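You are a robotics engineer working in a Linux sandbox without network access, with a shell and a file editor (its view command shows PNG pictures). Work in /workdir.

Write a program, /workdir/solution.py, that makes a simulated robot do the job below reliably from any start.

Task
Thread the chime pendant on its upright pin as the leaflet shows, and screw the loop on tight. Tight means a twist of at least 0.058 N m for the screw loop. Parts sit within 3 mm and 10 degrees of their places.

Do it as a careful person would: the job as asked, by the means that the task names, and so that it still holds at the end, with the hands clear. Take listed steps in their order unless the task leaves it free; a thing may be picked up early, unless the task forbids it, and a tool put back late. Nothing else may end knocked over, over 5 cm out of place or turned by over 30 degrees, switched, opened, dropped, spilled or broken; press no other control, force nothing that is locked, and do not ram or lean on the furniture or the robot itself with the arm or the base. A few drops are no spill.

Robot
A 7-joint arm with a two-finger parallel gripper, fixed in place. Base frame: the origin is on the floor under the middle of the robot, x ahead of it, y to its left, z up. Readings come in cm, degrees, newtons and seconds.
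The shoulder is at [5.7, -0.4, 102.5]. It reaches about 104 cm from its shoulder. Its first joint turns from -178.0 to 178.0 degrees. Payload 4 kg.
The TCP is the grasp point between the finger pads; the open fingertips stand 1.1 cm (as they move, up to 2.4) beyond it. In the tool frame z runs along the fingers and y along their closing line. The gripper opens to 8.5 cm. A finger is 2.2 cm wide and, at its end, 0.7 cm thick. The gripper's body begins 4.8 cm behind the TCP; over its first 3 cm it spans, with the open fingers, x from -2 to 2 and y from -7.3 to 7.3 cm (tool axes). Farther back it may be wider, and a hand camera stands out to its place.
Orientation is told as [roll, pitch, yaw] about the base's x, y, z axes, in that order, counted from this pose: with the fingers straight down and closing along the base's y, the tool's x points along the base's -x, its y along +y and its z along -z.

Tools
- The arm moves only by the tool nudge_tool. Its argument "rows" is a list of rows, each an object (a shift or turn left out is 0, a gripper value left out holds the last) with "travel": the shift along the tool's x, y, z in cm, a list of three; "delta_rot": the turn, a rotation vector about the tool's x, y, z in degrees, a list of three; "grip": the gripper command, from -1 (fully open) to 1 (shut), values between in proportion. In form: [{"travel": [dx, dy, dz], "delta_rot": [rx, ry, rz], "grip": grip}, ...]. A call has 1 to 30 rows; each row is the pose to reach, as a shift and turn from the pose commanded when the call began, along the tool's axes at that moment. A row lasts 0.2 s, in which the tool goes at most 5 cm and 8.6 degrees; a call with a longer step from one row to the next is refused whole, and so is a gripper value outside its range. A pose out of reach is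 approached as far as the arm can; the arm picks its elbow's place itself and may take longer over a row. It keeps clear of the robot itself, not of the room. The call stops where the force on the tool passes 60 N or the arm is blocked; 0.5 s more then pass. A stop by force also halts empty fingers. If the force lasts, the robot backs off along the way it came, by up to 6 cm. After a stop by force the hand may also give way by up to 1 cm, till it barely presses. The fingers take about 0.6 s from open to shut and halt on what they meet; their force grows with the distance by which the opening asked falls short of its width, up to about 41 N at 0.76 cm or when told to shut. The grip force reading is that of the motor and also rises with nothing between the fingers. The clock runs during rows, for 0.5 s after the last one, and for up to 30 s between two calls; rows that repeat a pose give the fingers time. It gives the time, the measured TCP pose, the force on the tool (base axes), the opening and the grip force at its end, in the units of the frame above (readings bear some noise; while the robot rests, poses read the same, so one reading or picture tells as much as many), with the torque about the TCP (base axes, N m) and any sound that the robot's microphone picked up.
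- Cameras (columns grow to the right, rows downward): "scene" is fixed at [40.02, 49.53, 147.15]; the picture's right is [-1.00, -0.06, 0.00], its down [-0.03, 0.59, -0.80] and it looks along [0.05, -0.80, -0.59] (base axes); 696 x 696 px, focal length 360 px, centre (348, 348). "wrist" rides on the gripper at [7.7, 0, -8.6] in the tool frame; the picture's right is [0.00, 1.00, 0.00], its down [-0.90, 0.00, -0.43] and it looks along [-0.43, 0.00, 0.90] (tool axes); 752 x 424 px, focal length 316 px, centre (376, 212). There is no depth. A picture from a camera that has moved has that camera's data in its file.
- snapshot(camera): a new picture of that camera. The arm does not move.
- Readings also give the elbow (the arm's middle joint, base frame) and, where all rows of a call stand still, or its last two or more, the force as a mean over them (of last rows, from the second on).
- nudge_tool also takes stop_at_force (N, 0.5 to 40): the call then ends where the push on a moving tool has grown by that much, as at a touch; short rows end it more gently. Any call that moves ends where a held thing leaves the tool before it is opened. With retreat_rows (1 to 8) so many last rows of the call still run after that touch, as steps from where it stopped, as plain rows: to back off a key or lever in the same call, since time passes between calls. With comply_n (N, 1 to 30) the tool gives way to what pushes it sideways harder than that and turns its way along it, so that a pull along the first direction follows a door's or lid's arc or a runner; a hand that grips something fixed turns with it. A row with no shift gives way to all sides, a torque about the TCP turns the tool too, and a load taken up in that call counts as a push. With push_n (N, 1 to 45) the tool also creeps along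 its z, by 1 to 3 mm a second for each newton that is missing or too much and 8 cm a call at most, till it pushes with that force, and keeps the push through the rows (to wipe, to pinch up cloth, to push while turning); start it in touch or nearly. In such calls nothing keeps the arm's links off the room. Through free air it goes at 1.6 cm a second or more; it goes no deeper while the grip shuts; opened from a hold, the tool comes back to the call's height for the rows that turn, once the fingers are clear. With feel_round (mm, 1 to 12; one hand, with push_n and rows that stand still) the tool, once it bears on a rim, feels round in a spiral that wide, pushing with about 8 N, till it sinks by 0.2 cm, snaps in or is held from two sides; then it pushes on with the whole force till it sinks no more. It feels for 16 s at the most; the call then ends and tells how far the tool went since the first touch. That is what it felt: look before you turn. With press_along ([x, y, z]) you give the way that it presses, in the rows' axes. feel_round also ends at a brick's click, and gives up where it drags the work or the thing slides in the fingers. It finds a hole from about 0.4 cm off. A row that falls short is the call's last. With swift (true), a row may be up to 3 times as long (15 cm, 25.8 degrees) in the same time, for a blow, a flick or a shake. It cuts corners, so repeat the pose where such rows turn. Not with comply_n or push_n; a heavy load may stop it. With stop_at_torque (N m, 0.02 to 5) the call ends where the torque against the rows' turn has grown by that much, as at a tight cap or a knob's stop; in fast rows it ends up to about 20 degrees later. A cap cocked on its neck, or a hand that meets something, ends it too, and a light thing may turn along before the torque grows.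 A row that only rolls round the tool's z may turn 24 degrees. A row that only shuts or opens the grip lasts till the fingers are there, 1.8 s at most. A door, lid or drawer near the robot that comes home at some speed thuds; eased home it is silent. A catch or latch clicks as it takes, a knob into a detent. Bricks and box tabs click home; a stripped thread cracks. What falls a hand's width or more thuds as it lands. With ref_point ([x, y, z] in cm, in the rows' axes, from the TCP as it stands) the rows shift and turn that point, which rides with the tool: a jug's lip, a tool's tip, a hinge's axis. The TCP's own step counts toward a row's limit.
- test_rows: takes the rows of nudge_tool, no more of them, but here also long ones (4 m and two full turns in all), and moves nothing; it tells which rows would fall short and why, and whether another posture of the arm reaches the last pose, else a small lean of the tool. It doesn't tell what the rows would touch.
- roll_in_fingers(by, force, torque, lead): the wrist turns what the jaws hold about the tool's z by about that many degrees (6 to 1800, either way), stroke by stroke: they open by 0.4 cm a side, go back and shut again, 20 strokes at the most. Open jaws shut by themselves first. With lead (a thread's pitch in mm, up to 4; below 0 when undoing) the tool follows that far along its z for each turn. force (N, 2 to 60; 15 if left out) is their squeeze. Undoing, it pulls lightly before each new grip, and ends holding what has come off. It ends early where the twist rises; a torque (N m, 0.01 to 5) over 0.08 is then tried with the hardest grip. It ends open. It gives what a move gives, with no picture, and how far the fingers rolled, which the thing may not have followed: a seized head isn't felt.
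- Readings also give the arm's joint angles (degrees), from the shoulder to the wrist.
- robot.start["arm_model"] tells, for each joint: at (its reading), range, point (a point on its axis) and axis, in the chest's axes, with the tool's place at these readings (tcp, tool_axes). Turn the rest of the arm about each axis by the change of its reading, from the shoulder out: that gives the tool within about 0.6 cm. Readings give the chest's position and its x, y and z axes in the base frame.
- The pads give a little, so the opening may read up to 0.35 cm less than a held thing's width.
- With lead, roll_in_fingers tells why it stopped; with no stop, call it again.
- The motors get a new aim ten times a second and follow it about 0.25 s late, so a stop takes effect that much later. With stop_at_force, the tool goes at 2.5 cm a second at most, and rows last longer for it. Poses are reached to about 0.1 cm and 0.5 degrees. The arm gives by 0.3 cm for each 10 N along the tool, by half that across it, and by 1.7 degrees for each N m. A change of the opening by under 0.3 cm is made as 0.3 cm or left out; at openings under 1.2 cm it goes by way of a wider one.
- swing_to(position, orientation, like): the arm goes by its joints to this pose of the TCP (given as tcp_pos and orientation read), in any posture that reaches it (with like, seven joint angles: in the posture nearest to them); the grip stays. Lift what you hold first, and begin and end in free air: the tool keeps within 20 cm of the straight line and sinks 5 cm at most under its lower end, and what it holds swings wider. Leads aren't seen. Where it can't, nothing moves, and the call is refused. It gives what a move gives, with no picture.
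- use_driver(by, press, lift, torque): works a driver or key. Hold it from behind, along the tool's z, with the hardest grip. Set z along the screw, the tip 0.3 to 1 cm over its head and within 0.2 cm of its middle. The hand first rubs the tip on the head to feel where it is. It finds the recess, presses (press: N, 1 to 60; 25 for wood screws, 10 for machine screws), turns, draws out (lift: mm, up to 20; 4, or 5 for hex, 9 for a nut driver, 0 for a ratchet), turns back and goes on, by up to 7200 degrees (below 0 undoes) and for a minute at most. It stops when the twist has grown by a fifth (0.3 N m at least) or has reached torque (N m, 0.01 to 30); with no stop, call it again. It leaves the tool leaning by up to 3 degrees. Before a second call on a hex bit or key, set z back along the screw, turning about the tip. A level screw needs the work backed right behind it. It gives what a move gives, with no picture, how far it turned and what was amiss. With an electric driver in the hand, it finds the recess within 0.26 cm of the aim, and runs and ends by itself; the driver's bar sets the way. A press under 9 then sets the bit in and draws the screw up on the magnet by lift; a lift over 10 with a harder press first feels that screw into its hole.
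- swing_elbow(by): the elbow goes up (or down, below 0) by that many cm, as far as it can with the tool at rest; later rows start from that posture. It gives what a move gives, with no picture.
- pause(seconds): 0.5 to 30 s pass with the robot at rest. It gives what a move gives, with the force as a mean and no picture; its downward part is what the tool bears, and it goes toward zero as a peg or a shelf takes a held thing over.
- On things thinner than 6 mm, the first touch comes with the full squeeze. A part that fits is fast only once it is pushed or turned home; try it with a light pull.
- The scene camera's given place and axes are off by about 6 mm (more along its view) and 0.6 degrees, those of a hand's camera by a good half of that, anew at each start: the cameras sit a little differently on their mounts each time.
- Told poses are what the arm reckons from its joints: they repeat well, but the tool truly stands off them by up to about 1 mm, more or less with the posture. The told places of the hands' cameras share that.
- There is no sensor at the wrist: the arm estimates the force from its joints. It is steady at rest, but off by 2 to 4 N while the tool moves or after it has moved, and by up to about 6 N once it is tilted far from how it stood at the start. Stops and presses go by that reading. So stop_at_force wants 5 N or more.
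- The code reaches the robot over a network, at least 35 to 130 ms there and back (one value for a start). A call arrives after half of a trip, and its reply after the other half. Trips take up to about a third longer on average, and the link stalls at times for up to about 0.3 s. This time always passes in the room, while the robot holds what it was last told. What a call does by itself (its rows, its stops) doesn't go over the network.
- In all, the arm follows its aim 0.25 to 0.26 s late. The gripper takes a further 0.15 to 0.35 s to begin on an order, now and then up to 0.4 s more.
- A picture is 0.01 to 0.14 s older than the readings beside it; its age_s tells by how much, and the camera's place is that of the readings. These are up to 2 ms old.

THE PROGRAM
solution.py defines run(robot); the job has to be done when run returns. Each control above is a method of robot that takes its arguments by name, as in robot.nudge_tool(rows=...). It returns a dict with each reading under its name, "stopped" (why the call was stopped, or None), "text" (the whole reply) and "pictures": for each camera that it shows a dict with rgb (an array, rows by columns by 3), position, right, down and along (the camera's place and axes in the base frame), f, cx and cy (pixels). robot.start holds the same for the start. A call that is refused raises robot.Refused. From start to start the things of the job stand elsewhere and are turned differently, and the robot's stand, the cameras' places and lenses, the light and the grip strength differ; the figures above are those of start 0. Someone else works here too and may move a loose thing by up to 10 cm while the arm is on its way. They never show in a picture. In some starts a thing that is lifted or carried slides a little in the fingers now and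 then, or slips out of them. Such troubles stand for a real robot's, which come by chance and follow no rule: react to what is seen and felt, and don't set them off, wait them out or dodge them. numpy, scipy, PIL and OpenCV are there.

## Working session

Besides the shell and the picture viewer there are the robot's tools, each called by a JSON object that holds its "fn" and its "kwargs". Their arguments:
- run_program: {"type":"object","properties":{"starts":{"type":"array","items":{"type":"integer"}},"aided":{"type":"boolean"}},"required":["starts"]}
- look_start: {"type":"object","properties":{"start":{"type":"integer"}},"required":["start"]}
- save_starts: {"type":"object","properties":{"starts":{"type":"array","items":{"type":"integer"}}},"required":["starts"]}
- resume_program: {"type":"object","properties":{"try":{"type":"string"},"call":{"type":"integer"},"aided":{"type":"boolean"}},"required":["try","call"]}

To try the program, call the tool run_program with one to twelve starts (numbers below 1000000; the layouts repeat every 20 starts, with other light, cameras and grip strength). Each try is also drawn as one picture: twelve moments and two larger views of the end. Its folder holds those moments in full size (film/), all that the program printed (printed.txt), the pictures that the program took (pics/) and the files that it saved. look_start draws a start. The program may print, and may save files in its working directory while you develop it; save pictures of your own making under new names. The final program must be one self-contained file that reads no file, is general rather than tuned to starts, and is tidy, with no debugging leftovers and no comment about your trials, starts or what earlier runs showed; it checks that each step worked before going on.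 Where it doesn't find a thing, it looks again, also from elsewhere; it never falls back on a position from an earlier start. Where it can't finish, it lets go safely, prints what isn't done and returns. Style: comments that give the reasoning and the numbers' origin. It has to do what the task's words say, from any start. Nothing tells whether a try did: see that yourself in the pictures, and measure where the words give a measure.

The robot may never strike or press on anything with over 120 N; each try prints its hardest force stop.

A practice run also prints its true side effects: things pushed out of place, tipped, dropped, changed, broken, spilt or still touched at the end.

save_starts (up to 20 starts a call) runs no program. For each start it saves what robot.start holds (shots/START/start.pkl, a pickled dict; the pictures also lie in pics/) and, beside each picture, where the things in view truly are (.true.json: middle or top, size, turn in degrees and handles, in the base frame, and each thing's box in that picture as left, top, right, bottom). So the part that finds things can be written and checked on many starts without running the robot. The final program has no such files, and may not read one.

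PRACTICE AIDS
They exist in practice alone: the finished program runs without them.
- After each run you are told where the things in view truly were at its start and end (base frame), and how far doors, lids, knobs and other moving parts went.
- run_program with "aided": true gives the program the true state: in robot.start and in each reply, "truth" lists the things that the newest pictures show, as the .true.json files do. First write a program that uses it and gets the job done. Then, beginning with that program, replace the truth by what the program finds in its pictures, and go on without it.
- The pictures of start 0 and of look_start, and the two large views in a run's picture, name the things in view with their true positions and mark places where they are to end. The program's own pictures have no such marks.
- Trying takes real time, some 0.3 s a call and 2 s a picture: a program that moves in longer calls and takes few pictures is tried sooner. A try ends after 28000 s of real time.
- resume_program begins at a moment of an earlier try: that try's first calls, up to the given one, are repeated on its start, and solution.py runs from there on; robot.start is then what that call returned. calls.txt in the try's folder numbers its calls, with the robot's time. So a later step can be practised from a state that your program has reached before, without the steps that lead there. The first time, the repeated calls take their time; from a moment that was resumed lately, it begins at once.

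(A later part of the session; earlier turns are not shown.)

```bash
cd /workdir && sed -n 1,330p p3_job.py
```

```text
# ------------------------------------------------------------------ the job

SIGHT = turn(Y, -12) @ Z    # in the tool frame: the middle of the picture rows above the fingers
CRUISE = 15.2               # TCP height over the felt at which fingers and load clear the pin
LOW = 6.6                   # and at which they clear the loose parts, and the palm the pin
TIGHT = 0.058               # N m, as the task asks
FLIP = (-40, 80)            # pitches at which a dome is taken and let go so that it falls over
PITCHES = (0, 8, -8, 12, -12, 17, -17, 25, -25, FLIP[0])

# Stations of the camera: the place along the board that it looks at, then heading, pitch and roll.
# Turns reveal the camera's sideways error, tilts the one along the tool.
SURVEY = [(-16, 35, 0, 0), (-15, 55, -10, -20), (-10, 30, -20, 0), (0, 25, 0, 0), (6, 25, -20, 0),
          (16, 25, -12, 18), (17, 25, -5, 0), (15, 70, 0, 0), (0, 90, -10, -15), (-12, 135, 0, 0)]
CLOSE_UP = [(0, 30, 0, 0), (0, 65, -12, -18), (0, 30, -18, 18), (0, 120, 0, -15)]
FAR_SIDE = [(0, 190, 0, 0), (0, 250, 0, 0), (0, 310, -12, 0)]
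AROUND_PIN = [(0, 45, 0, 0), (0, 90, 0, 0), (0, 135, 0, 0)]


def levelling_pitch(held):
    """The pitch that stands a part upright, given in the tool frame."""
    return np.degrees(np.arctan2(held.rot[0, 2], -held.rot[2, 2]))


def threadable(held, skew=0.1):
    """Whether the arm can bring a part upright onto the pin, with its axis at most so skew to the jaws."""
    pitch = levelling_pitch(held)
    return abs(held.rot[1, 2]) < skew and (abs(pitch) < 1 if held.kind.wide else -40 < pitch < 110)


class Job:
    def __init__(self, robot):
        self.robot, self.arm = robot, Arm(robot)
        self.board = self.pin = None
        self.mount, self.drift = np.zeros(6), np.zeros(3)
        self.loose = []       # the parts still to be threaded, where they were last seen
        self.posts = []       # points on what the parts stood on at first, in the board's frame
        self.fixed = None     # points on the pin, its block, the parts' posts and the leaflet
        self.done = 0         # steps of the leaflet that are finished
        self.held = None      # the part in the fingers, in the tool frame
        self.gripped = None   # that part where it was gripped, and the view of it then
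        self.set_pitch = 0    # the pitch at which that part is to be put down, should it come to that
        self.tries = 0        # how often the present step has been begun anew
        self.misses = 0       # and how often the fingers have missed its part

    # ---- looking

    def view(self, picture=None):
        return View(picture or self.arm.picture(), self.mount, self.drift, self.board.balance)

    def tour(self, centre, distance, stations):
        """Takes the camera to each station in turn, or as near as the arm gets."""
        arm, board = self.arm, self.board
        arm.rise(board.z + CRUISE)
        for along, *angles in stations:
            target = centre + turn(Z, board.yaw) @ Y * along
            rot = arm.attitude(target, *angles)
            position = target - rot @ (CAMERA + distance * SIGHT)
            position[2] = max(position[2], board.z + CRUISE)
            for position, rot in [*arm.halfway(position, rot), (position, rot)]:
                arm.move(position, rot=rot, opening=8.5)
            yield arm.picture()

    def overview(self):
        """A picture of the whole board: looks down in front of the robot, then to either side."""
        arm = self.arm
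        high = arm.shoulder[2] + 18
        arm.move(at_height(arm.aim, max(arm.aim[2], high)))
        # In this posture the elbow is up, and the last joint is in its middle at a heading of 180.
        arm.note(self.robot.swing_to(position=[42, 0, high], orientation=[0, 0, 25],
                                     like=[0, 10, 0, 80, 0, 90, -155]))
        for azimuth, pitch in ((0, -5), (-20, -15), (0, -25), (15, -8), (35, -15), (-40, -8), (-65, -15), (60, -15)):
            position = at_height(arm.shoulder + turn(Z, azimuth) @ X * 35, high)
            arm.move(position, rot=attitude(azimuth + 18, pitch), opening=0.5)    # open fingers hide more
            picture = arm.picture()
            if self.board_in(picture):
                return picture
        raise Failure('the bead board was not found')

    def board_in(self, picture):
        """The board as a picture shows it; once it is known, it can only have slid on the table."""
        board = find_board(View(picture, self.mount, self.drift))
        return None if board and self.board and abs(board.z - self.board.z) > 3 else board

    def prepare(self, overview):
        """Calibrates the hand camera, and finds the pin and the parts that are still to be threaded."""
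        arm, kinds, pictures, axes, offsets = self.arm, self.wanted(), [], [], []
        self.board = self.board_in(overview)
        for distance in (27, 24, 31):
            for picture in self.tour(self.board.centre, distance, SURVEY):
                pictures.append(picture)
                axes.append(np.c_[arm.rot, X, Y])
                offsets.append(picture['position'] - arm.position)
            # The camera's told place is the TCP, plus a vector in the tool, plus a level drift.
            self.drift[:2] = np.linalg.lstsq(np.vstack(axes), np.hstack(offsets), rcond=None)[0][3:]
            self.mount, features = calibrate(pictures)
            self.board = board = self.board_in(overview) or self.board
            views = [self.view(picture) for picture in pictures]
            self.pin = Part(PIN_TIP, board.centre + PIN_TOP * Z, np.eye(3))
            shaft = [replace(self.pin, centre=board.centre + z * Z) for z in np.arange(BLOCK_TOP, 5, 0.4)]
            self.loose = find_parts(kinds, views, board, shaft + self.threaded())
            # The parts stand on posts of one height, so together they tell the felt's height best.
            board.centre[2] = np.median([board.z] * 2 + [p.bottom - POST_TOP for p in self.loose])
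            self.pin = find_pin(views, board)
            if self.pin and len(self.loose) == len(kinds):
                break
        if not self.pin:
            raise Failure('the pin was not found')
        self.loose = [rested(part, views, board) for part in self.loose]
        foot = at_height(self.pin.centre, board.z)
        block = foot + grid(BLOCK_TOP * Z, BLOCK_SIZE / 2, 0.5).reshape(-1, 3) @ turn(Z, -board.yaw)
        pin = [foot + circle(0.3, z, 4) for z in np.arange(PIN_TOP + 0.3, BLOCK_TOP, -1)]
        if not self.posts:    # band and cap lie on bars as wide as a post and 4.8 long, across the board
            self.posts = [at_height(board.local(p.centre), POST_TOP) + circle(POST.width / 2, 0, 8) + shift
                          for p in self.loose for shift in lattice((X, 2 * (p.kind in (BAND, CAP)), 0.5))]
        posts = [board.centre + post @ turn(Z, -board.yaw) for post in self.posts]
        self.fixed = np.vstack([block, *pin, *posts, find_leaflet(features, board)])
        log('board', self.board, 'pin', self.pin.centre, round(self.pin.score, 2), 'mount', self.mount, self.drift, len(pictures), len(self.loose))

    def check_board(self):
        """If the board has been pushed, everything on it has to be found anew."""
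        overview = self.overview()
        board = self.board_in(overview)
        if apart(board.centre, self.board.centre) > 0.6 or abs(board.yaw - self.board.yaw) > 1.5:
            self.prepare(overview)

    def search(self, kind, near):
        """Finds a missing part: close to where it was, else anywhere on and around the board."""
        def look(centre, distance, stations, count):
            views = [self.view(p) for p in self.tour(at_height(centre, self.board.z), distance, stations)]
            parts = find_parts([kind] * count, views, self.board, self.loose + self.threaded(), fallen=True)
            return [rested(part, views, self.board) for part in parts]

        def close_up(place):    # what is threaded hides things next to it, so there the camera goes all round
            return look(place, 24, CLOSE_UP + FAR_SIDE * bool(apart(place, self.pin.centre) < 7), 1)

        def on_post(part):    # where a poor fit is that of the wood itself
            return any(apart(post, self.board.local(part.centre)).min() < 0.45 for post in self.posts)

        def places():
            if near is not None:
                yield near
            for distance in (27, 38, 31):
                yield from (p.centre for p in look(self.board.centre, distance, SURVEY, 3))

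        doubtful = []
        for place in places():
            found = close_up(place)
            if found and apart(found[0].centre, place) > 5:    # the fit is best in the pictures' middle
                found = close_up(found[0].centre)
            for p in found: log('found', kind.name, p.centre, round(p.tilt), p.rot[:, 2], round(p.score, 2))
            if found and found[0].score > SURE:
                return found[0]
            doubtful += [p for p in found if kind.wide or not on_post(p)]
        if not doubtful:
            raise Failure(f'a {kind.name} was not found')
        return max(doubtful, key=lambda p: p.score)

    def seek_hole(self, ball):
        """Looks at a fallen ball from all round, as far as there is room, till its hole shows well."""
        arm, position, best = self.arm, at_height(ball.centre, self.board.z + LOW), replace(ball, score=0)
        for heading in range(20, 341, 64):
            rot = arm.attitude(position, heading)
            if best.score < 0.35 and hand_gap(self.obstacles(), position, rot, BALL.width) > 0.5 \
                    and arm.reaches(position, rot):
                self.approach(position, rot, BALL.width + PLAY)
                view = self.view()
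                best = max(best, by_hole(fit(ball, [view], (X, Y), 0.3), view), key=lambda p: p.score)
                log('hole', heading, round(best.score, 2), round(best.tilt), best.rot[:, 2], end='; ')
        return replace(ball, rot=np.eye(3) if best.upright else best.rot)

    def wanted(self):
        return [kind for kind, _, _ in LEAFLET[self.done:]]

    def on_pin(self, kind, foot):
        return Part(kind, at_height(self.pin.centre, self.board.z + foot + kind.height / 2), np.eye(3))

    def threaded(self):
        return [self.on_pin(kind, foot) for kind, foot, _ in LEAFLET[:self.done]]

    def seen_at(self, place):
        """A part as it is seen at its place on the pin, or None. A wide one may hang askew there."""
        kind, views = place.kind, []
        for picture in itertools.chain([None], self.tour(place.centre, 20, AROUND_PIN)):
            view = self.view(picture)
            views.append(view)
            seen = fit(place, [view], (X, Y), 0.2, (X, Y)) if kind.wide else fit(place, [view], (Z,), 1.0)
            log('seat', seen.centre - place.centre, round(seen.tilt), round(seen.score, 2), has_colour(seen, [view]))
            if (seen.score > (SURE if kind.wide else CLEAR) and length(seen.centre - place.centre) < 0.45
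                    and has_colour(seen, [view])):
                return seen
        seen = examine(kind, views, place.centre, True) if kind.wide else None
        if seen: log('askew?', seen.centre - place.centre, round(seen.tilt), round(seen.score, 2))
        if seen and not seen.overturned and length(seen.centre - place.centre) < (2 if kind is BAND else 0.45):
            return seen
        return None

    # ---- picking up and putting down

    def obstacles(self):
        return np.vstack([self.fixed, *[p.rims()[::2] for p in self.loose + self.threaded()]])

    def plan_grip(self, part):
        """A pose in which the hand takes the part and touches nothing else, and its pitch.

        Best is straight down, with the jaws square to the part's axis: so it can be threaded as it is.
        Next to the pin or the block, the hand may have to lean or use the edge of its pads.
        """
        arm, board, kind, axis = self.arm, self.board, part.kind, part.rot[:, 2]
        # Where the pads take it, how deep that lies in them, and how much of the depth they can do without.
        contact, depth, spare = part.point(kind.toe + 0.3), 0.3, min(0.4 * kind.height, 0.4)
        if not part.upright and not kind.wide:
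            contact, depth, spare = part.centre, 0.55, 0.5
        tip, jaw = fingertip(kind.width), kind.width / 2 + 0.3
        ends = lattice((X, 1.1, 0.275), (Y, jaw, jaw)) + tip * Z
        felt = grid(at_height(contact, board.z - 0.3), 4, 0.4)
        points = np.vstack([self.obstacles(), felt[board.margin(felt) > -0.2]])
        away = apart(points, part.centre)
        points = points[(away < 15) & ((away > kind.width / 2) | (points[:, 2] > part.centre[2] + 1))]
        square = (bearing(axis) - arm.azimuth(contact) + np.array([0, 180])) % 360
        headings = [h for h in (*np.arange(20, 341, 10), *square) if 12 < h < 348]
        favoured, plans = 20 + 60 * (self.tries % 3), []    # a try may have failed at an obstacle that isn't known
        for heading, pitch, offset in itertools.product(headings, PITCHES, (0, 0.4, -0.4, 0.75, -0.75)):
            rot = arm.attitude(contact, heading, pitch)
            position = contact - rot @ [offset, 0, tip - depth]
            tips = position + ends @ rot.T
            ground = board.ground(tips)    # what stands higher than the part's own footing is an obstacle
            raised = np.max((ground + 0.08 - tips[:, 2])[ground < part.bottom + 0.8], initial=0)
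            if raised > spare:
                continue
            position += raised * rot[:, 2] / rot[2, 2]
            if part.overturned:
                fitting = pitch == FLIP[0]
            else:
                fitting = pitch == offset == 0 and threadable(part.relative(position, rot))
            gap = min(hand_gap(points, position, rot, kind.width), 0.3)
            cost = (300 * (not fitting) - 1000 * gap + 200 * (raised + kind.wide * abs(axis @ rot[:, 1]))
                    + abs(pitch) + 20 * abs(offset) + abs(heading - favoured) / 20)
            plans.append((cost, gap, position, rot, pitch, raised))
        for _, gap, position, rot, pitch, raised in sorted(plans, key=lambda plan: plan[0])[:60]:
            if gap > -0.15 and arm.reaches(position, rot):
                log('plan', round(gap, 2), round(arm.heading(position, rot)), pitch, ((contact - position) @ rot)[0].round(2), round(raised, 2), end=' ')
                return position, rot, pitch
        raise Failure(f'the {kind.name} lies where the fingers can not take it')

    def approach(self, position, rot, opening=None):
        """Over the pin's height to a pose."""
        arm, cruise = self.arm, self.board.z + CRUISE
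        if leaning(rot) or leaning(arm.rot):    # the wrist may hang lower than the fingers
            cruise += 4
        elif self.held:    # and so may a part that is held aslant
            cruise = max(cruise, self.pin.centre[2] + 1 - self.held.moved(0 * Z, arm.rot).bottom)
        arm.rise(cruise)
        above, low = at_height(position, max(position[2], cruise)), position[2] < cruise
        arm.travel(above, arm.eased(above, rot) if low else rot, opening, step=2 if self.held else 3.5)
        if low:
            arm.travel(position, rot)

    def cornered(self, part):
        """Whether a small part can't be gripped since it lies close beside the block, or on it under the cup."""
        along, out = np.sort(np.abs(self.board.local(part.centre)[:2])) - BLOCK_SIZE / 2
        return (not part.kind.wide and along < 1 and out < part.kind.width / 2 + 0.6 + self.misses % 2
                and (out > 0.3 or CUP not in self.wanted()))

    def sweep(self, part):
        """Pushes a part along the block's side into the open, with the shut fingers leaning away from the pin."""
        arm, board, points, plans = self.arm, self.board, self.obstacles(), []
        points = points[apart(points, part.centre) < 22]
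        side = board.yaw + 90 * round(bearing(board.local(part.centre)) / 90)
        out, along, _ = turn(Z, side).T
        ends = lattice((X, 1.2, 0.2), (Y, 0.8, 0.8)) + fingertip(0) * Z
        track = part.centre + lattice((along, 1.2, 0.3))
        # The wrist passes the pin's tip with a pitch of 14 or a roll of 33; a small spin frees the last joint.
        for pitch, roll, spin, shift, way in itertools.product((0, 7, 14, 17, 21, 30, 35, 40), (0, 33, -33),
                                                               (0, 180, 12, -12), np.arange(-0.3, 1.4, 0.1), (1, -1)):
            rot = attitude(side, pitch, roll) @ turn(Z, spin)
            position = part.centre + shift * out - fingertip(0) * rot[:, 2]
            stroke = 5.5 - way * along @ (part.centre - board.centre)
            path = position + np.outer(np.linspace(-2.2, stroke, 8), way * along)
            tips = path[:, None] + ends @ rot.T
            raised = (board.ground(tips) + 0.05 - tips[..., 2]).max() * Z
            miss = hand_gap(track, position + raised, rot, 0)    # how far they pass from its middle
            if miss < 0.4 and 10 < arm.heading(position, rot) < 350:
                # Rolled fingers reach lower but may ride over a flat part, so the two ways take turns.
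                cost = 100 * max(miss, -0.1) + pitch / 2 + abs(roll) * (self.tries % 2) + bool(spin % 180) + stroke
                plans.append((cost, path + raised, rot, miss, pitch, roll, spin, round(shift, 1), way))
        for _, path, rot, *info in sorted(plans, key=lambda plan: plan[0]):
            if all(hand_gap(points, p, rot, 0) > -0.1 for p in path) and all(arm.reaches(p, rot) for p in path[::7]):
                log('sweep', np.round(info, 2), end=' ')
                self.approach(path[0] - 2.5 * rot[:, 2], rot, 0.3)
                if arm.feel(path[0]):
                    arm.feel(path[-1])
                raise Mishap('it had to be pushed away from the block')

    def pick(self, part):
        """Grips a part, after a last look at it from just above."""
        arm, kind = self.arm, part.kind
        if self.cornered(part):
            self.sweep(part)
        position, rot, pitch = self.plan_grip(part)
        self.approach(position - (5 if pitch else 3.5) * rot[:, 2], rot, kind.width + PLAY)
        view = self.view()
        seen = fit(part, [view], (X, Y), 0.5, () if part.upright or kind is BALL else (X, Y))
        log('hover', kind.name[-12:], (seen.centre - part.centre)[:2], round(seen.score, 2), end=' ')
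        if seen.score < CLEAR or apart(seen.centre, part.centre) > 0.3:
            raise Mishap('it is not where it was')
        position = position + seen.centre - part.centre - min(0.1 * self.misses, 0.2) * Z    # in case they were too high
        fitting = pitch == 0 and threadable(part.relative(position, rot))
        if kind is BALL:
            hole = by_hole(seen, view)
            log('hole', round(hole.score, 2), round(hole.tilt), hole.rot[:, 2], end=' ')
            seen = replace(seen, rot=np.eye(3) if hole.upright else hole.rot)
            fitting = pitch == 0 and hole.score > 0.2 and threadable(seen.relative(position, rot), 0.25)
        arm.travel(position - (kind.height + 0.3) * rot[:, 2])
        if not arm.feel(position):
            raise Mishap('something is in the way of the fingers')
        self.held = seen.relative(arm.position, rot)
        self.held.centre[1] = 0    # the jaws push it to their middle
        self.set_pitch = FLIP[1] if pitch == FLIP[0] and part.overturned else pitch
        arm.grip(kind.width - 0.3)
        if arm.reply['grip_force'] < 12:    # N; usually that gives about 18
            arm.grip(0)
        # The pads give by 0.05. A small part that lies may be taken by its ends, but never the pin instead of it.
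        slack = 0.11 if fitting else 0.3 if kind.wide else 0.75 * kind.width
        if not self.holding() or abs(arm.opening - kind.width) > slack:
            self.misses += 1
            self.release()
            raise Mishap('the fingers did not close on its width')
        view, seen = self.view(), self.held.moved(arm.position, rot)
```

```bash
cd /workdir && sed -n 331,800p p3_job.py
```

```text
        if kind is not LOOP:    # which mirrors the fingers and so loses its outline
            seen = fit(seen, [view], (X, Y), 0.3)
        self.held, self.gripped = seen.relative(arm.position, rot), (seen, view)
        log('grip', self.held.centre, round(self.held.score, 2), arm.opening, round(arm.reply['grip_force']), end=' ')
        if abs(self.held.centre[0]) > 0.4 or not fitting:
            raise Mishap('it has to be set down for a better grip')

    def holding(self):
        """Empty fingers either reach the opening asked and go slack, or shut altogether."""
        return self.held is not None and self.arm.reply['grip_force'] > 5 and self.arm.opening > 0.2

    def lift(self):
        """Eases the held part off whatever it is on, and raises it over the loose parts."""
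        self.arm.travel(self.arm.aim + 1.2 * Z, step=0.5)
        self.withdraw(LOW)

    def withdraw(self, height=CRUISE):
        """Up to a height over the felt; a leaning hand first backs out along its fingers."""
        arm = self.arm
        if leaning(arm.rot) and arm.position[2] < self.board.z + height:
            arm.travel(arm.aim - 4 * arm.aim_rot[:, 2])
        arm.rise(self.board.z + height)

    def carry(self, position, rot):
        self.approach(position, rot)
        if not self.holding():
            raise Mishap('it slipped out of the fingers')

    def release(self):
        if self.held:
            self.arm.grip(self.held.kind.width + 0.6)
        self.held = None
        self.withdraw()

    def working(self, point, pitch):
        """The hand's attitude for threading and putting down: the camera looks along the board.

        The more the fingers are raised, the more they point outward, to keep the wrist within its range.
        """
        return self.arm.attitude(point, 90 + pitch / 4.5, pitch)

    def put_down(self):
        """Sets the held part on the felt where it has the most room; returns where."""
        arm, board, points, plans = self.arm, self.board, self.obstacles(), []
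        width = self.held.kind.width
        spots = grid(board.centre, 24, 1.0).reshape(-1, 3)
        for spot in spots[(board.margin(spots) > 2) & (apart(spots, arm.shoulder) < 63)]:
            rot = self.working(spot, self.set_pitch)
            part = self.held.moved(0 * Z, rot)
            # The lowest of the part, the pads' corners, and the wrist's and the camera's with 1 cm to spare.
            corners = [(1.1, 0, fingertip(width)), (-1.1, 0, fingertip(width)), (-7.5, 0, -7.3), (11.7, 0, -7.3)]
            position = at_height(spot - part.centre, board.z - min(part.bottom - 0.05, (corners @ rot[2]).min() - 0.12))
            room = min(apart(points, spot).min(), board.margin(spot), apart(spot, self.pin.centre) - 6,
                       hand_gap(points, position, rot, width) + 3)
            plans.append((room, spot, position, rot))
        _, spot, position, rot = max(plans, key=lambda plan: plan[0])
        self.lift()
        self.carry(position + 1.5 * Z, rot)
        arm.feel(position, step=0.2)
        self.release()
        return spot

    def recover(self):
        """Empties the hand; returns where the part is likely to be."""
        if self.holding():
            with contextlib.suppress(Mishap):
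                return self.put_down()
        near = self.arm.position
        self.release()
        return near

    # ---- threading

    def check_grip(self, view):
        moved = slide(*self.gripped, view)
        log(f'slide {moved:.2f}', end=' ')
        if abs(moved) > 0.11:    # the measure's own error stays under that
            raise Mishap('it moved in the fingers')

    def thread(self, depth):
        """Brings the held part's hole over the pin's tip and sinks it so far onto it.

        Returns the TCP at which the foot is level with the tip, and right above its place.
        """
        arm, held, kind = self.arm, self.held, self.held.kind
        part, view = self.gripped
        in_camera = part.relative(view.eye, view.rot)
        axis = held.rot[:, 2]
        pitch = min(levelling_pitch(held), 95)    # more brings the wrist too low
        rot = self.working(self.pin.centre, pitch) @ turn(np.cross(axis, unit(axis * [1, 0, 1])), np.degrees(1))
        if leaning(rot):    # the arm's reckoning differs in this posture, so two views take the tip's height anew
            stations = [self.pin.centre - rot @ (3, side, 5) for side in (-2.5, 2.5)]
        else:    # right above the pin, just so high that the camera sees the tip past the part's near edge
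            hang, share = held.point(0)[2], kind.width / 2 / CAMERA[0]
            stations = [self.pin.centre + Z * (hang + (share * (hang - CAMERA[2]) + 0.4) / (1 - share))]
        self.lift()
        along = self.board.local(arm.position)[1] - self.board.local(self.pin.centre)[1]
        if abs(along) > 6:    # stay low as long as can be, so that a fall would be short and end on bare felt
            arm.travel(at_height(self.pin.centre + turn(Z, self.board.yaw) @ Y * np.sign(along) * 7, arm.aim[2]), step=2)
        self.carry(stations[0], rot)
        views = [self.view()]
        for station in stations[1:]:
            arm.travel(station)
            views.append(self.view())
        self.check_grip(views[-1])
        tip = fit(self.pin, views, (X, Y, Z)[:len(views) + 1], 0.3)
        log('pitch', round(pitch), 'tip', (tip.centre - self.pin.centre), round(tip.score, 2), end=' ')
        target = (tip if tip.score > CLEAR else self.pin).centre
        level = arm.position + target - in_camera.moved(views[-1].eye, views[-1].rot).point(kind.mouth)
        if leaning(rot):
            arm.rise(level[2] + 1.5)
            arm.travel(level + 1.5 * Z)
        arm.settle(level + 0.3 * Z)
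        if not arm.feel(at_height(arm.aim, level[2] - depth), step=0.15):
            raise Mishap('it met the tip of the pin')
        self.check_grip(self.view())
        if kind in (BAND, CAP):    # these have to meet the rim below, which has play, on a pin that may lean
            below = fit([p for p in self.threaded() if p.kind.wide][-1], views, (X, Y, Z), 0.3)
            log('below', below.centre - target, round(below.score, 2), end=' ')
            level = level + at_height(below.centre - target, 0) * (below.score > SURE)
        return level + kind.mouth * Z

    def slide_down(self, level, foot, gap):
        """Takes the part down the pin till it is home, or as far as the hand can follow."""
        arm, lean = self.arm, abs(self.arm.aim_rot[2, 0])
        if leaning(arm.rot):    # the pads' edges stand out below the part, and the wrist hangs low
            z = max(level[2] - PIN_TOP + foot + gap + lean, level[2] - 2.5)
        else:    # the pin's tip nears the palm
            z = max(level[2] - PIN_TOP + foot + gap, self.pin.centre[2] - PALM + 0.4)
        goal = at_height(level, min(z, arm.aim[2]))
        if not arm.feel(goal, step=0.5):    # if it binds lower down, it slides on by itself when let go
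            if arm.position[2] > max(z, level[2] - 1) + 0.2:
                raise Mishap('it does not slide down the pin')
        elif self.held.kind.wide:
            arm.settle(goal)
        self.check_grip(self.view())    # one that has missed the pin is turned aside by it
        self.release()

    def nudge(self, dome, place):
        """Pushes the high side of a dome off the rim that it has caught on, by shutting the jaws along its lean."""
        arm, kind, way = self.arm, dome.kind, unit(at_height(dome.rot[:, 2], 0))
        # The fingertips stay above that rim.
        position = at_height(dome.centre + 0.13 * way, place.point(kind.toe + 0.35)[2] + fingertip(kind.width))
        heading = 30 + (bearing(way) - arm.azimuth(position) + 60) % 180
        self.approach(position + 2 * Z, arm.attitude(position, heading), kind.width + PLAY)
        if arm.feel(position):
            arm.grip(kind.width + 0.05)
            arm.grip(kind.width + PLAY)
        self.withdraw()

    def seated(self, kind, foot):
        """Whether a part is in its place. A band that isn't counts as loose again, to be lifted off."""
        place = self.on_pin(kind, foot)
        for _ in range(8):
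            seen = self.seen_at(place)
            if not seen or seen.tilt < 4:    # caught on a rim, it leans by 6 degrees or more; the fit errs by 2
                return bool(seen)
            if kind is BAND:
                self.loose.append(seen)
                return False
            self.nudge(seen, place)
        raise Failure(f'the {kind.name} stays askew on the pin')

    def loop_on_pin(self, foot):
        """The loop as it is seen on the pin's end, or None."""
        place = self.on_pin(LOOP, foot).centre
        loop = examine(LOOP, [self.view(p) for p in self.tour(place, 17, AROUND_PIN)], place, False)
        log('\neye', loop and (loop.centre - place, round(loop.spin), round(loop.score, 2)))
        return loop if loop and apart(loop.centre, place) < 0.3 else None

    def screw(self, level, foot):
        """Runs the loop down its thread by its barrel, which slips in the fingers once it is snug."""
        arm = self.arm
        if leaning(arm.rot) or not self.held:    # it stays on the tip by itself while the hand comes round
            self.release()
            level = self.pin.centre + (LOOP.toe + fingertip(LOOP.width)) * Z
            self.approach(level + 2 * Z, self.working(level, 0), LOOP.width + PLAY)
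            arm.settle(level - 0.3 * Z)
        home = level[2] - PIN_TOP + foot
        for _ in range(6):    # it takes about six turns of 0.7 mm
            arm.note(self.robot.roll_in_fingers(by=720, force=15, torque=0.07, lead=0.7))
            snug = 'rose' in arm.reply['text']
            log('\nroll', arm.position - at_height(level, home), arm.reply['orientation'], snug, arm.reply['t'], end=' ')
            arm.travel(at_height(level, max(arm.position[2], home)), self.working(level, 0), LOOP.width + 1)
            if snug:
                break
        self.release()
        return level

    def tighten(self, level, foot):
        """Turns the loop by its flat eye, as with a spanner, till the twist is measured to be enough."""
        arm, place, loop = self.arm, self.pin.centre, self.loop_on_pin(foot)
        spin = loop.spin if loop else 0    # failing that, the jaws line the eye up as they shut
        position = at_height(level, self.board.z + foot + 1.1 + fingertip(0.3))    # the barrel ends at 0.8
        heading, twists = 120 + (spin - arm.azimuth(place) - 120) % 180, []
        self.approach(position + 2 * Z, arm.attitude(place, heading), LOOP.width + 1)
        arm.settle(position)
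        for _ in range(14):
            if heading < 35:
                heading += 180
                arm.travel(position, arm.attitude(place, heading))
            arm.grip(0)
            shut = arm.opening
            if shut < 0.15:
                raise Mishap('the fingers closed on nothing')
            heading -= 15    # adds about 0.02 N m
            arm.move(position, rot=arm.attitude(place, heading))
            # The torque reading has an offset, so what counts is how it drops when the fingers let go.
            twist, pried = arm.twist(), arm.opening > shut + 0.2
            arm.grip(LOOP.width + 1)
            twists.append(twist - arm.twist())
            log(f'twist {twists[-1]:.3f} {shut} {pried:d}', end='; ')
            # One reading may be off by 0.1, so three count, and only after a quarter turn. An eye 1.2 wide
            # that pries apart jaws of 15 N or more bears over 0.1 N m, and would follow them no further.
            if pried or len(twists) >= 6 and np.median(twists[-3:]) > 1.35 * TIGHT:
                self.withdraw()
                return
        raise Failure('the loop did not come tight')

    def next_part(self, kind, near):
        """Takes a part of this kind off the list, unless one is missing: that is looked for first."""
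        if sum(p.kind is kind for p in self.loose) < self.wanted().count(kind):
            self.check_board()
        same = [p for p in self.loose if p.kind is kind]
        if len(same) < self.wanted().count(kind):
            part = self.search(kind, near)
            return self.seek_hole(part) if kind is BALL else part
        self.loose.remove(same[0])
        return same[0]

    def add(self, kind, foot, gap):
        """One step of the leaflet, begun anew after any mishap."""
        near, self.misses = None, 0
        for self.tries in range(12):
            try:
                level = None
                if not (kind is LOOP and self.tries and self.loop_on_pin(foot)):    # from a try that was broken off
                    self.pick(self.next_part(kind, near))
                    level = self.thread(0.3 if kind is LOOP else 0.5)
                if kind is LOOP:
                    self.tighten(self.screw(level, foot), foot)
                    return
                self.slide_down(level, foot, gap)
                near = self.pin.centre
            except Mishap as mishap:
                print(f'Step {self.done + 1}, {kind.name}: {mishap}.')
                log(f'\nMISHAP {len(self.robot.calls)} {mishap}')
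                near = self.recover()
            if apart(near, self.pin.centre) < 4 and kind is not LOOP and self.seated(kind, foot):
                return
        raise Failure(f'the {kind.name} could not be brought to its place')


def log(*a, **k):
    with open('log.txt', 'a') as f:
        print(*a, **k, file=f)


def run(robot):
    job = Job(robot)
    try:
        job.prepare(job.overview())
        for step in LEAFLET:
            job.add(*step)
            job.done += 1
        print('The pendant is threaded and its loop is tight.')
    except (Failure, Mishap, robot.Refused) as failure:
        print(f'Stopped: {failure}. Not done:', ', '.join(kind.name for kind in job.wanted()))
        with contextlib.suppress(Failure, Mishap, robot.Refused):
            if job.pin:
                job.recover()
            else:    # the hand is empty
                job.arm.rise(job.arm.position[2] + 10)
```

```bash
cd /workdir && cat ed.py res.py u15.py dbg.py lg.sh && sed -n 288,312p p1_vision.py && ls runs | tail -20
```

```text
def sub(f,*pairs):
    s=open(f).read()
    for a,b in zip(pairs[::2],pairs[1::2]):
        assert s.count(a)==1,(s.count(a),a)
        s=s.replace(a,b)
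    open(f,'w').write(s)
def between(f,a,b,new):
    s=open(f).read(); i=s.index(a); j=s.index(b,i); open(f,'w').write(s[:i]+new+s[j:])


# ---- resume harness
_i2 = Job.__init__
def _i3(self, robot): _i2(self, robot); self.done = __DONE__
Job.__init__ = _i3
def run2(robot):
    job = Job(robot)
    try:
        job.arm.grip(3); job.arm.rise(job.arm.position[2] + 6)
        job.prepare(job.overview())
        for step in LEAFLET[job.done:__UPTO__]:
            job.add(*step); job.done += 1
        print('ok')
    except (Failure, Mishap) as f: print('FAIL', f)
_run = run2
from u13 import *
import time
class Done(Exception): pass
for kind in (SPACER,LAPIS):
 for px,py in ((55.5,-5),(65.5,5)):
  for done,r in ((1,2.9),(8,2.9),(6,1.4),(8,1.8)):
    j=job(px,done); j.board.centre[1]=py; j.pin.centre[1]=py; j.fixed[:,1]+=py; j.loose[0].centre[1]=py; c=j.board.centre
    j.approach=lambda *a:(_ for _ in ()).throw(Done())
    if done<3: j.loose+=[Part(CUP,c+[4,10,1.45],np.eye(3)),Part(CAP,c+[4,-10,1.45],np.eye(3))]
    y,z=np.mgrid[-8:8:.7,-1.2:22:.7].reshape(2,-1); j.fixed=np.vstack([j.fixed,c+np.c_[12+0.55*z,y,z]])
    t0=time.time(); print(kind.name[:3],px,done,r,end=': ')
    for s in range(3):
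        try: j.sweep(Part(kind,j.board.centre+turn(Z,90*s)@[r,.2,kind.height/2+1.7*(r<2)],np.eye(3))); print('none',end=' | ')
        except Done: print(*L[-1][1],end=' | ')
    print(round(time.time()-t0))


# ---- development recorder
import pickle as _pk, sys as _sys
_run = run
class _Rec:
    def __init__(s, r): s._r = r; s.start = r.start; s.Refused = r.Refused; s.shots = []; s.last = r.start; s.calls = []
    def __getattr__(s, n):
        f = getattr(s._r, n)
        def g(**k):
            r = f(**k); fr = _sys._getframe(1); st = []
            while fr and fr.f_code.co_name != 'run': st.append(fr.f_code.co_name); fr = fr.f_back
            where = '<'.join(x for x in st if not x.startswith('<'))
            if n == 'snapshot':
                s.shots.append(dict(name=where, step=getattr(JOB[0], 'done', None) if JOB else None, pic={a: b for a, b in r['pictures']['wrist'].items() if a != 'rgb'}, truth=r.get('truth'), last={a: b for a, b in s.last.items() if a not in ('pictures', 'truth')}, call=len(s.calls) + 1))
            else:
                s.last = r
                if r.get('stopped'): log('  stop', len(s.calls) + 1, where, r['tcp_pos'], r['force'], r['width'], r['stopped'][:60])
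            s.calls.append((n, where, k, {a: b for a, b in r.items() if a != 'pictures'}))
            return r
        return g
JOB = []
_init = Job.__init__
def _i(self, robot): JOB.append(self); _init(self, robot)
Job.__init__ = _i
_move = Arm.move
def _m(self, *p, **k):
    ok = _move(self, *p, **k)
    if not ok and not self.reply['stopped']: log('  short', len(self.robot.calls), np.round(p[-1], 1), self.position, self.reply['orientation'], self.reply['joint angles'])
    return ok
Arm.move = _m
def run(robot):
    np.set_printoptions(suppress=True, linewidth=200, precision=2)
    rec = _Rec(robot)
    try: _run(rec)
    finally:
        j = JOB[0]
        _pk.dump(dict(shots=rec.shots, calls=rec.calls, mount=getattr(j, 'mount', None), drift=getattr(j, 'drift', None), board=(lambda b: b and (b.centre, b.yaw, b.balance))(getattr(j, 'board', None))), open('rec.pkl', 'wb'))
#!/bin/sh
for d in "$@"; do echo == $d; tail -n +2 runs/$d/log.txt | grep -v '^$' | sed 's/move<_m<//; s/the force on the tool.*//; s/stopped in row/row/; s/h<//' | grep -v '^plan 0.3 [0-9]* 0 0.0 hover[^A-Z]* pitch 0 [^A-Z]* True$' | cut -c1-240; done
        use = long & ~np.isin(track, track[long][length(meet(mount, long)[1]) > limit])
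        if use.sum() < 150:
            raise Failure('the hand camera could not be calibrated')
        # The error is told to be some 0.4 cm and 0.4 degrees, which serves as a weak prior.
        mount = least_squares(lambda m: np.r_[meet(m, use)[1].ravel(), m / 0.4], mount,
                              loss='soft_l1', f_scale=limit / 4).x
    return mount, np.unique(meet(mount, use)[0], axis=0)


# ------------------------------------------------------------------ fitting outlines

CLEAR = 0.7    # a part's own outline scores 1 to 2; on bare felt, outlines stay under 0.4
SURE = 1.1     # and on the edges of some other thing, under this


def outward(curve):
    """Outward normals of a closed curve of pixels."""
    ahead = np.roll(curve, -1, 0) - np.roll(curve, 1, 0)
    normals = np.c_[ahead[:, 1], -ahead[:, 0]] / (length(ahead)[:, None] + 1e-9)
    return normals * np.sign(((curve - curve.mean(0)) * normals).sum())


def hull(pixels):
    """Evenly spaced pixels on the convex hull of some others."""
    corners = cv2.convexHull(pixels.astype(np.float32))[:, 0]
030_start103
030_start104
030_start105
030_start106
030_start107
030_start108
030_start109
031_start105
032_start105
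033_start50
033_start51
033_start52
033_start53
034_start54
034_start55
034_start56
034_start57
034_start58
034_start59
035_start59
```

```bash
cd /workdir && cat u18.py u19.py rec.py drop.py near.py; ./lg.sh 034_start58 | grep -v short | tail -20
```

```text
import os,pickle,re,numpy as np
from sol import attitude,LEAFLET
np.set_printoptions(suppress=True,precision=2)
n=0
for run in sorted(os.listdir('runs')):
    if run<'017' or not os.path.exists(f'runs/{run}/rec.pkl') or not os.path.exists(f'runs/{run}/log.txt'): continue
    R=pickle.load(open(f'runs/{run}/rec.pkl','rb')); C=R['calls']; n+=1
    for i,(nm,where,k,r) in enumerate(C):
        st=r.get('stopped') or ''
        if 'left the tool' in st and ('thread' in where or 'put_down' in where or 'slide_down' in where) and 'grip<' not in where and not any('grip' in x for x in k.get('rows',[])[0:] ):
            step=[s['step'] for s in R['shots'] if s['call']<=i][-1]
            g=[c[3] for c in C[:i] if c[1].replace('h<','').startswith('grip<pick')][-1]
            print(run,i+1,step,LEAFLET[step][0].name[-10:],where.replace('move<_m<','').replace('h<','')[:34],'dt',round(r['t']-g['t'],1),'z',r['tcp_pos'][2],'F',round(g['grip_force']),g['width'])
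print(n)
import os,pickle,re,numpy as np
from sol import attitude,LEAFLET
np.set_printoptions(suppress=True,precision=2,linewidth=220)
cnt={}; ev=[]
for run in sorted(os.listdir('runs')):
    if run<'017' or not os.path.exists(f'runs/{run}/rec.pkl') or not os.path.exists(f'runs/{run}/log.txt'): continue
    R=pickle.load(open(f'runs/{run}/rec.pkl','rb')); C=R['calls']
    if not any(c[3].get('truth') for c in C[:30]): continue
    i=0
    while i<len(C):
        nm,where,k,r=C[i]; where=where.replace('h<','')
        if where.startswith('grip<pick') and r['grip_force']>8 and r['width']>1.1:
            step=[s['step'] for s in R['shots'] if s['call']<=i][-1]; kind=LEAFLET[step][0]; key=kind.name.split(' (')[0]
            tr=[]; j=i
            while j<len(C):
                n2,w2,k2,r2=C[j]; w2=w2.replace('h<','')
                if j>i and (w2.startswith('grip<release') or 'feel' in w2 or n2=='roll_in_fingers' or any('grip' in x for x in k2.get('rows',[]))): break
                if n2=='nudge_tool':
                    p=np.array(r2['tcp_pos']); M=attitude(*r2['orientation'][::-1])
                    T=[(t['centre']-p)@M for t in r2.get('truth') or [] if t['name']==key]
                    T=[t for t in T if np.linalg.norm(t-[0,0,2])<1.5]
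                    lost='left the tool' in (r2['stopped'] or '')
                    tr.append((r2['t']-r['t'],min(T,key=np.linalg.norm) if T else None,lost,r2['grip_force']))
                    if lost: break
                j+=1
            good=[t for t in tr if t[1] is not None]
            if len(tr)>2 or tr[-1][2]:
                cnt[step]=cnt.get(step,0)+1
                d=[t[1]-good[0][1] for t in good] if good else []
                if tr[-1][2] or (d and max(np.linalg.norm(x) for x in d)>0.2):
                    print(run,i+1,step,kind.name[-8:],' '.join(f"{t[0]:.0f}s:"+('LOST' if t[2] else '-' if t[1] is None else ','.join(f'{x:.1f}' for x in (t[1]-good[0][1])[[0,2]])) for t in tr[1:9]))
            i=j
        i+=1
print(cnt)
import pickle,glob,cv2,numpy as np
from vw import sheet
np.set_printoptions(suppress=True,linewidth=220,precision=2)
def load(run):
    R=pickle.load(open(f'runs/{run}/rec.pkl','rb'))
    F=sorted(glob.glob(f'runs/{run}/pics/*wrist.png'),key=lambda f:int(f.split('/')[-1].split('_')[0]))[1:]
    F=F[len(F)-len(R['shots']):]
    for s,f in zip(R['shots'],F): s['pic']['rgb']=np.ascontiguousarray(cv2.imread(f)[...,::-1]); s['file']=f
    return R
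def truth_pin(R):
    for s in R['shots']:
        for t in s['truth'] or []:
            if t['name']=='bead board': return np.array(t['centre'][:2])
def face(v,P,half,n=300,gamma=.7):
    d=(P-v.eye)/np.linalg.norm(P-v.eye); a=v.rot[:,0]-d*(d@v.rot[:,0]) if abs(d[2])>.985 else np.cross([0,0,1],d); a=-a/np.linalg.norm(a); b=np.cross(d,a)
    g=(np.arange(n)+.5)/n*2*half-half; Q=P+g[None,:,None]*a+g[:,None,None]*b
    uv=v.pixel(Q).astype(np.float32); im=cv2.remap(v.rgb,uv[...,0],uv[...,1],cv2.INTER_CUBIC)
    im=(255*np.clip(im/max(np.percentile(im,99.5),1),0,1)**gamma).astype(np.uint8)
    def to(px):
        X=v.ray(px); X=v.eye+X*(((P-v.eye)@d)/(X@d))[...,None]-P
        return (np.stack([X@a,X@b],-1)+half)/(2*half)*n-.5
    return np.ascontiguousarray(im),to
def dots(im,uv,col=(0,255,0),r=1):
    for p in uv: cv2.circle(im,tuple(int(round(x*16)) for x in p),r*16,col,-1,cv2.LINE_AA,4)
def label(im,t): cv2.putText(im,t,(3,13),0,.45,(255,255,0),1); return im


# ---- deliberate drops for practice
DROPS = __DROPS__
_st = dict(rng=None, dropped=set(), count=None)
_ga = _Rec.__getattr__
def _g(s, n):
    g = _ga(s, n)
    if n != 'nudge_tool': return g
    def h(**k):
        j = JOB[0]; rows = k['rows']
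        if j.held is None or j.done not in DROPS or j.done in _st['dropped'] or 'travel' not in rows[0] or 'stop_at_force' in k: return g(**k)
        if _st['rng'] is None: _st['rng'] = np.random.default_rng(int(abs(j.mount).sum() * 1e6) + __SEED__)
        if _st['count'] is None: _st['count'] = int(_st['rng'].integers(0, __MAXROW__))
        if _st['count'] >= len(rows):
            _st['count'] -= len(rows); return g(**k)
        i = _st['count']; _st['count'] = None; _st['dropped'].add(j.done)
        rows[i] = dict(rows[i], grip=grip_command(j.held.kind.width + 0.5))
        r = dict(g(rows=rows[:i + 4])); r['stopped'] = 'the held thing left the tool'
        log('\nDROP', j.held.kind.name, 'at', np.round(np.array(r['tcp_pos']) - at_height(j.pin.centre, j.board.z), 1))
        j.held = None
        return r
    return h
_Rec.__getattr__ = _g


# ---- deliberate drops beside the block for practice
_th = Job.thread; _dr = set(); _rng = []
def _t(self, depth):
    if self.held.kind.wide or self.done in _dr or leaning(self.arm.rot): return _th(self, depth)
    _dr.add(self.done)
    if not _rng: _rng.append(np.random.default_rng(int(abs(self.mount).sum() * 1e6) + __SEED__))
    r = _rng[0]
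    d = turn(Z, 90 * r.choice([0, 0, 1, 2, 3])) @ [r.uniform(2.75, 3.1), r.uniform(-1.5, 1.5), 0]
    self.lift()
    p = at_height(self.pin.centre + d, self.board.z + CRUISE)
    self.carry(p, self.working(p, 0))
    self.arm.travel(p - 1.5 * Z)
    self.arm.grip(self.held.kind.width + 0.6); self.held = None
    log('\nDROP at', d)
    raise Mishap('dropped')
Job.thread = _t
== 034_start58
plan 0.3 20 0 0.0 0.0 hover rnelian bead [0.02 0.  ] 1.7 grip [ 0.07 -0.04  2.13] 1.31 1.27 18 slide -0.02 pitch 0 tip [-0.03 -0.01  0.  ] 1.31 slide 0.00 slide -0.04 seat [ 0.    0.   -0.06] 0 1.57 True
plan 0.3 20 0 0.0 0.0 hover luted spacer [ 0.02 -0.  ] 1.75 grip [ 0.   -0.02  2.2 ] 1.56 1.39 19 slide -0.04 pitch 0 tip [-0.01 -0.02  0.  ] 1.33 slide 0.00 slide 0.00 seat [ 0.   0.  -0.1] 0 1.21 True
plan 0.3 20 0 0.0 0.0 hover d dome (cup) [-0.02  0.03] 1.71 grip [ 0.01 -0.02  2.45] 1.28 4.08 16 slide 0.00 pitch 0 tip [-0.   -0.04  0.  ] 1.29 slide 0.00 slide 0.00 seat [-0.01 -0.    0.  ] 1 1.4 True
plan 0.3 20 0 0.0 0.0 hover chime ball [0.03 0.06] 1.66 hole 0.73 3 [-0.02 -0.05  1.  ] grip [0.05 0.01 2.05] 0.98 1.56 16 slide 0.00 pitch 0 tip [-0.   -0.04  0.  ] 1.29 slide 0.00 slide 0.00 seat [0.   0.   0.05] 0 1.39 True
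plan 0.3 20 0 0.0 0.0 hover gilt band [0.02 0.05] 2.31 grip [ 0.04 -0.01  1.81] 2.0 4.51 17 slide 0.00 pitch 0 tip [ 0.01 -0.04  0.  ] 1.22 slide 0.00 below [ 0.    0.01 -6.85] 1.53 slide 0.00 seat [ 0.02 -0.    0.  ] 1 2.35 True
plan 0.3 20 0 0.0 0.0 hover d dome (cap) [0.02 0.02] 1.64 grip [ 0.07 -0.02  1.59] 1.15 4.08 17 slide 0.00 pitch 0 tip [ 0.03 -0.02  0.  ] 1.26 slide 0.00 below [-0.03  0.05 -6.16] 2.39 slide 0.00 seat [-0.05  0.07  0.  ] 7 1.25 True
seat [ 0.02 -0.05  0.  ] 2 1.4 True
plan 0.3 20 0 0.0 0.0 hover luted spacer [0.03 0.01] 1.75 grip [ 0.04 -0.01  2.21] 1.56 1.39 19 slide -0.04 pitch 0 tip [ 0.03 -0.05  0.  ] 1.35 slide -0.04 slide -0.04 seat [ 0.    0.   -0.27] 0 1.27 True
plan 0.3 20 0 0.0 0.0 hover rquoise bead [0.   0.03] 1.68 grip [ 0.01 -0.04  2.07] 1.15 1.49 17 slide -0.02 pitch 0 tip [-0.02 -0.01  0.  ] 1.24 slide -0.02 slide -0.06 seat [ 0.    0.   -0.11] 0 1.38 True
plan 0.3 20 0 0.0 0.0 hover lapis bead [ 0.02 -0.  ] 1.76 grip [ 0.05 -0.01  2.13] 1.19 1.27 17 slide -0.02 pitch 0 tip [ 0.02 -0.06  0.  ] 1.2 slide -0.02 slide -0.02 seat [ 0.    0.   -0.06] 0 1.34 True
plan 0.3 20 0 0.0 0.0 hover luted spacer [ 0.04 -0.02] 1.73 grip [-0.03 -0.01  2.24] 1.53 1.37 21   stop 257 travel<approaccarry<thread<add<_a [60.5, -10.12, 106.54] [1.4, 0.2, -1.0] 1.13 row 14: the held thing left the tool; the command
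MISHAP 257 it slipped out of the fingers
seat [0.   0.   0.44] 0 0.1 False
seat [0.   0.   0.95] 0 -0.3 False
seat [0.   0.   2.51] 0 0.2 False
seat [0.   0.   0.84] 0 -0.24 False
found fluted spacer [ 69.81 -10.7   90.37] 0 [0. 0. 1.] 1.58
```

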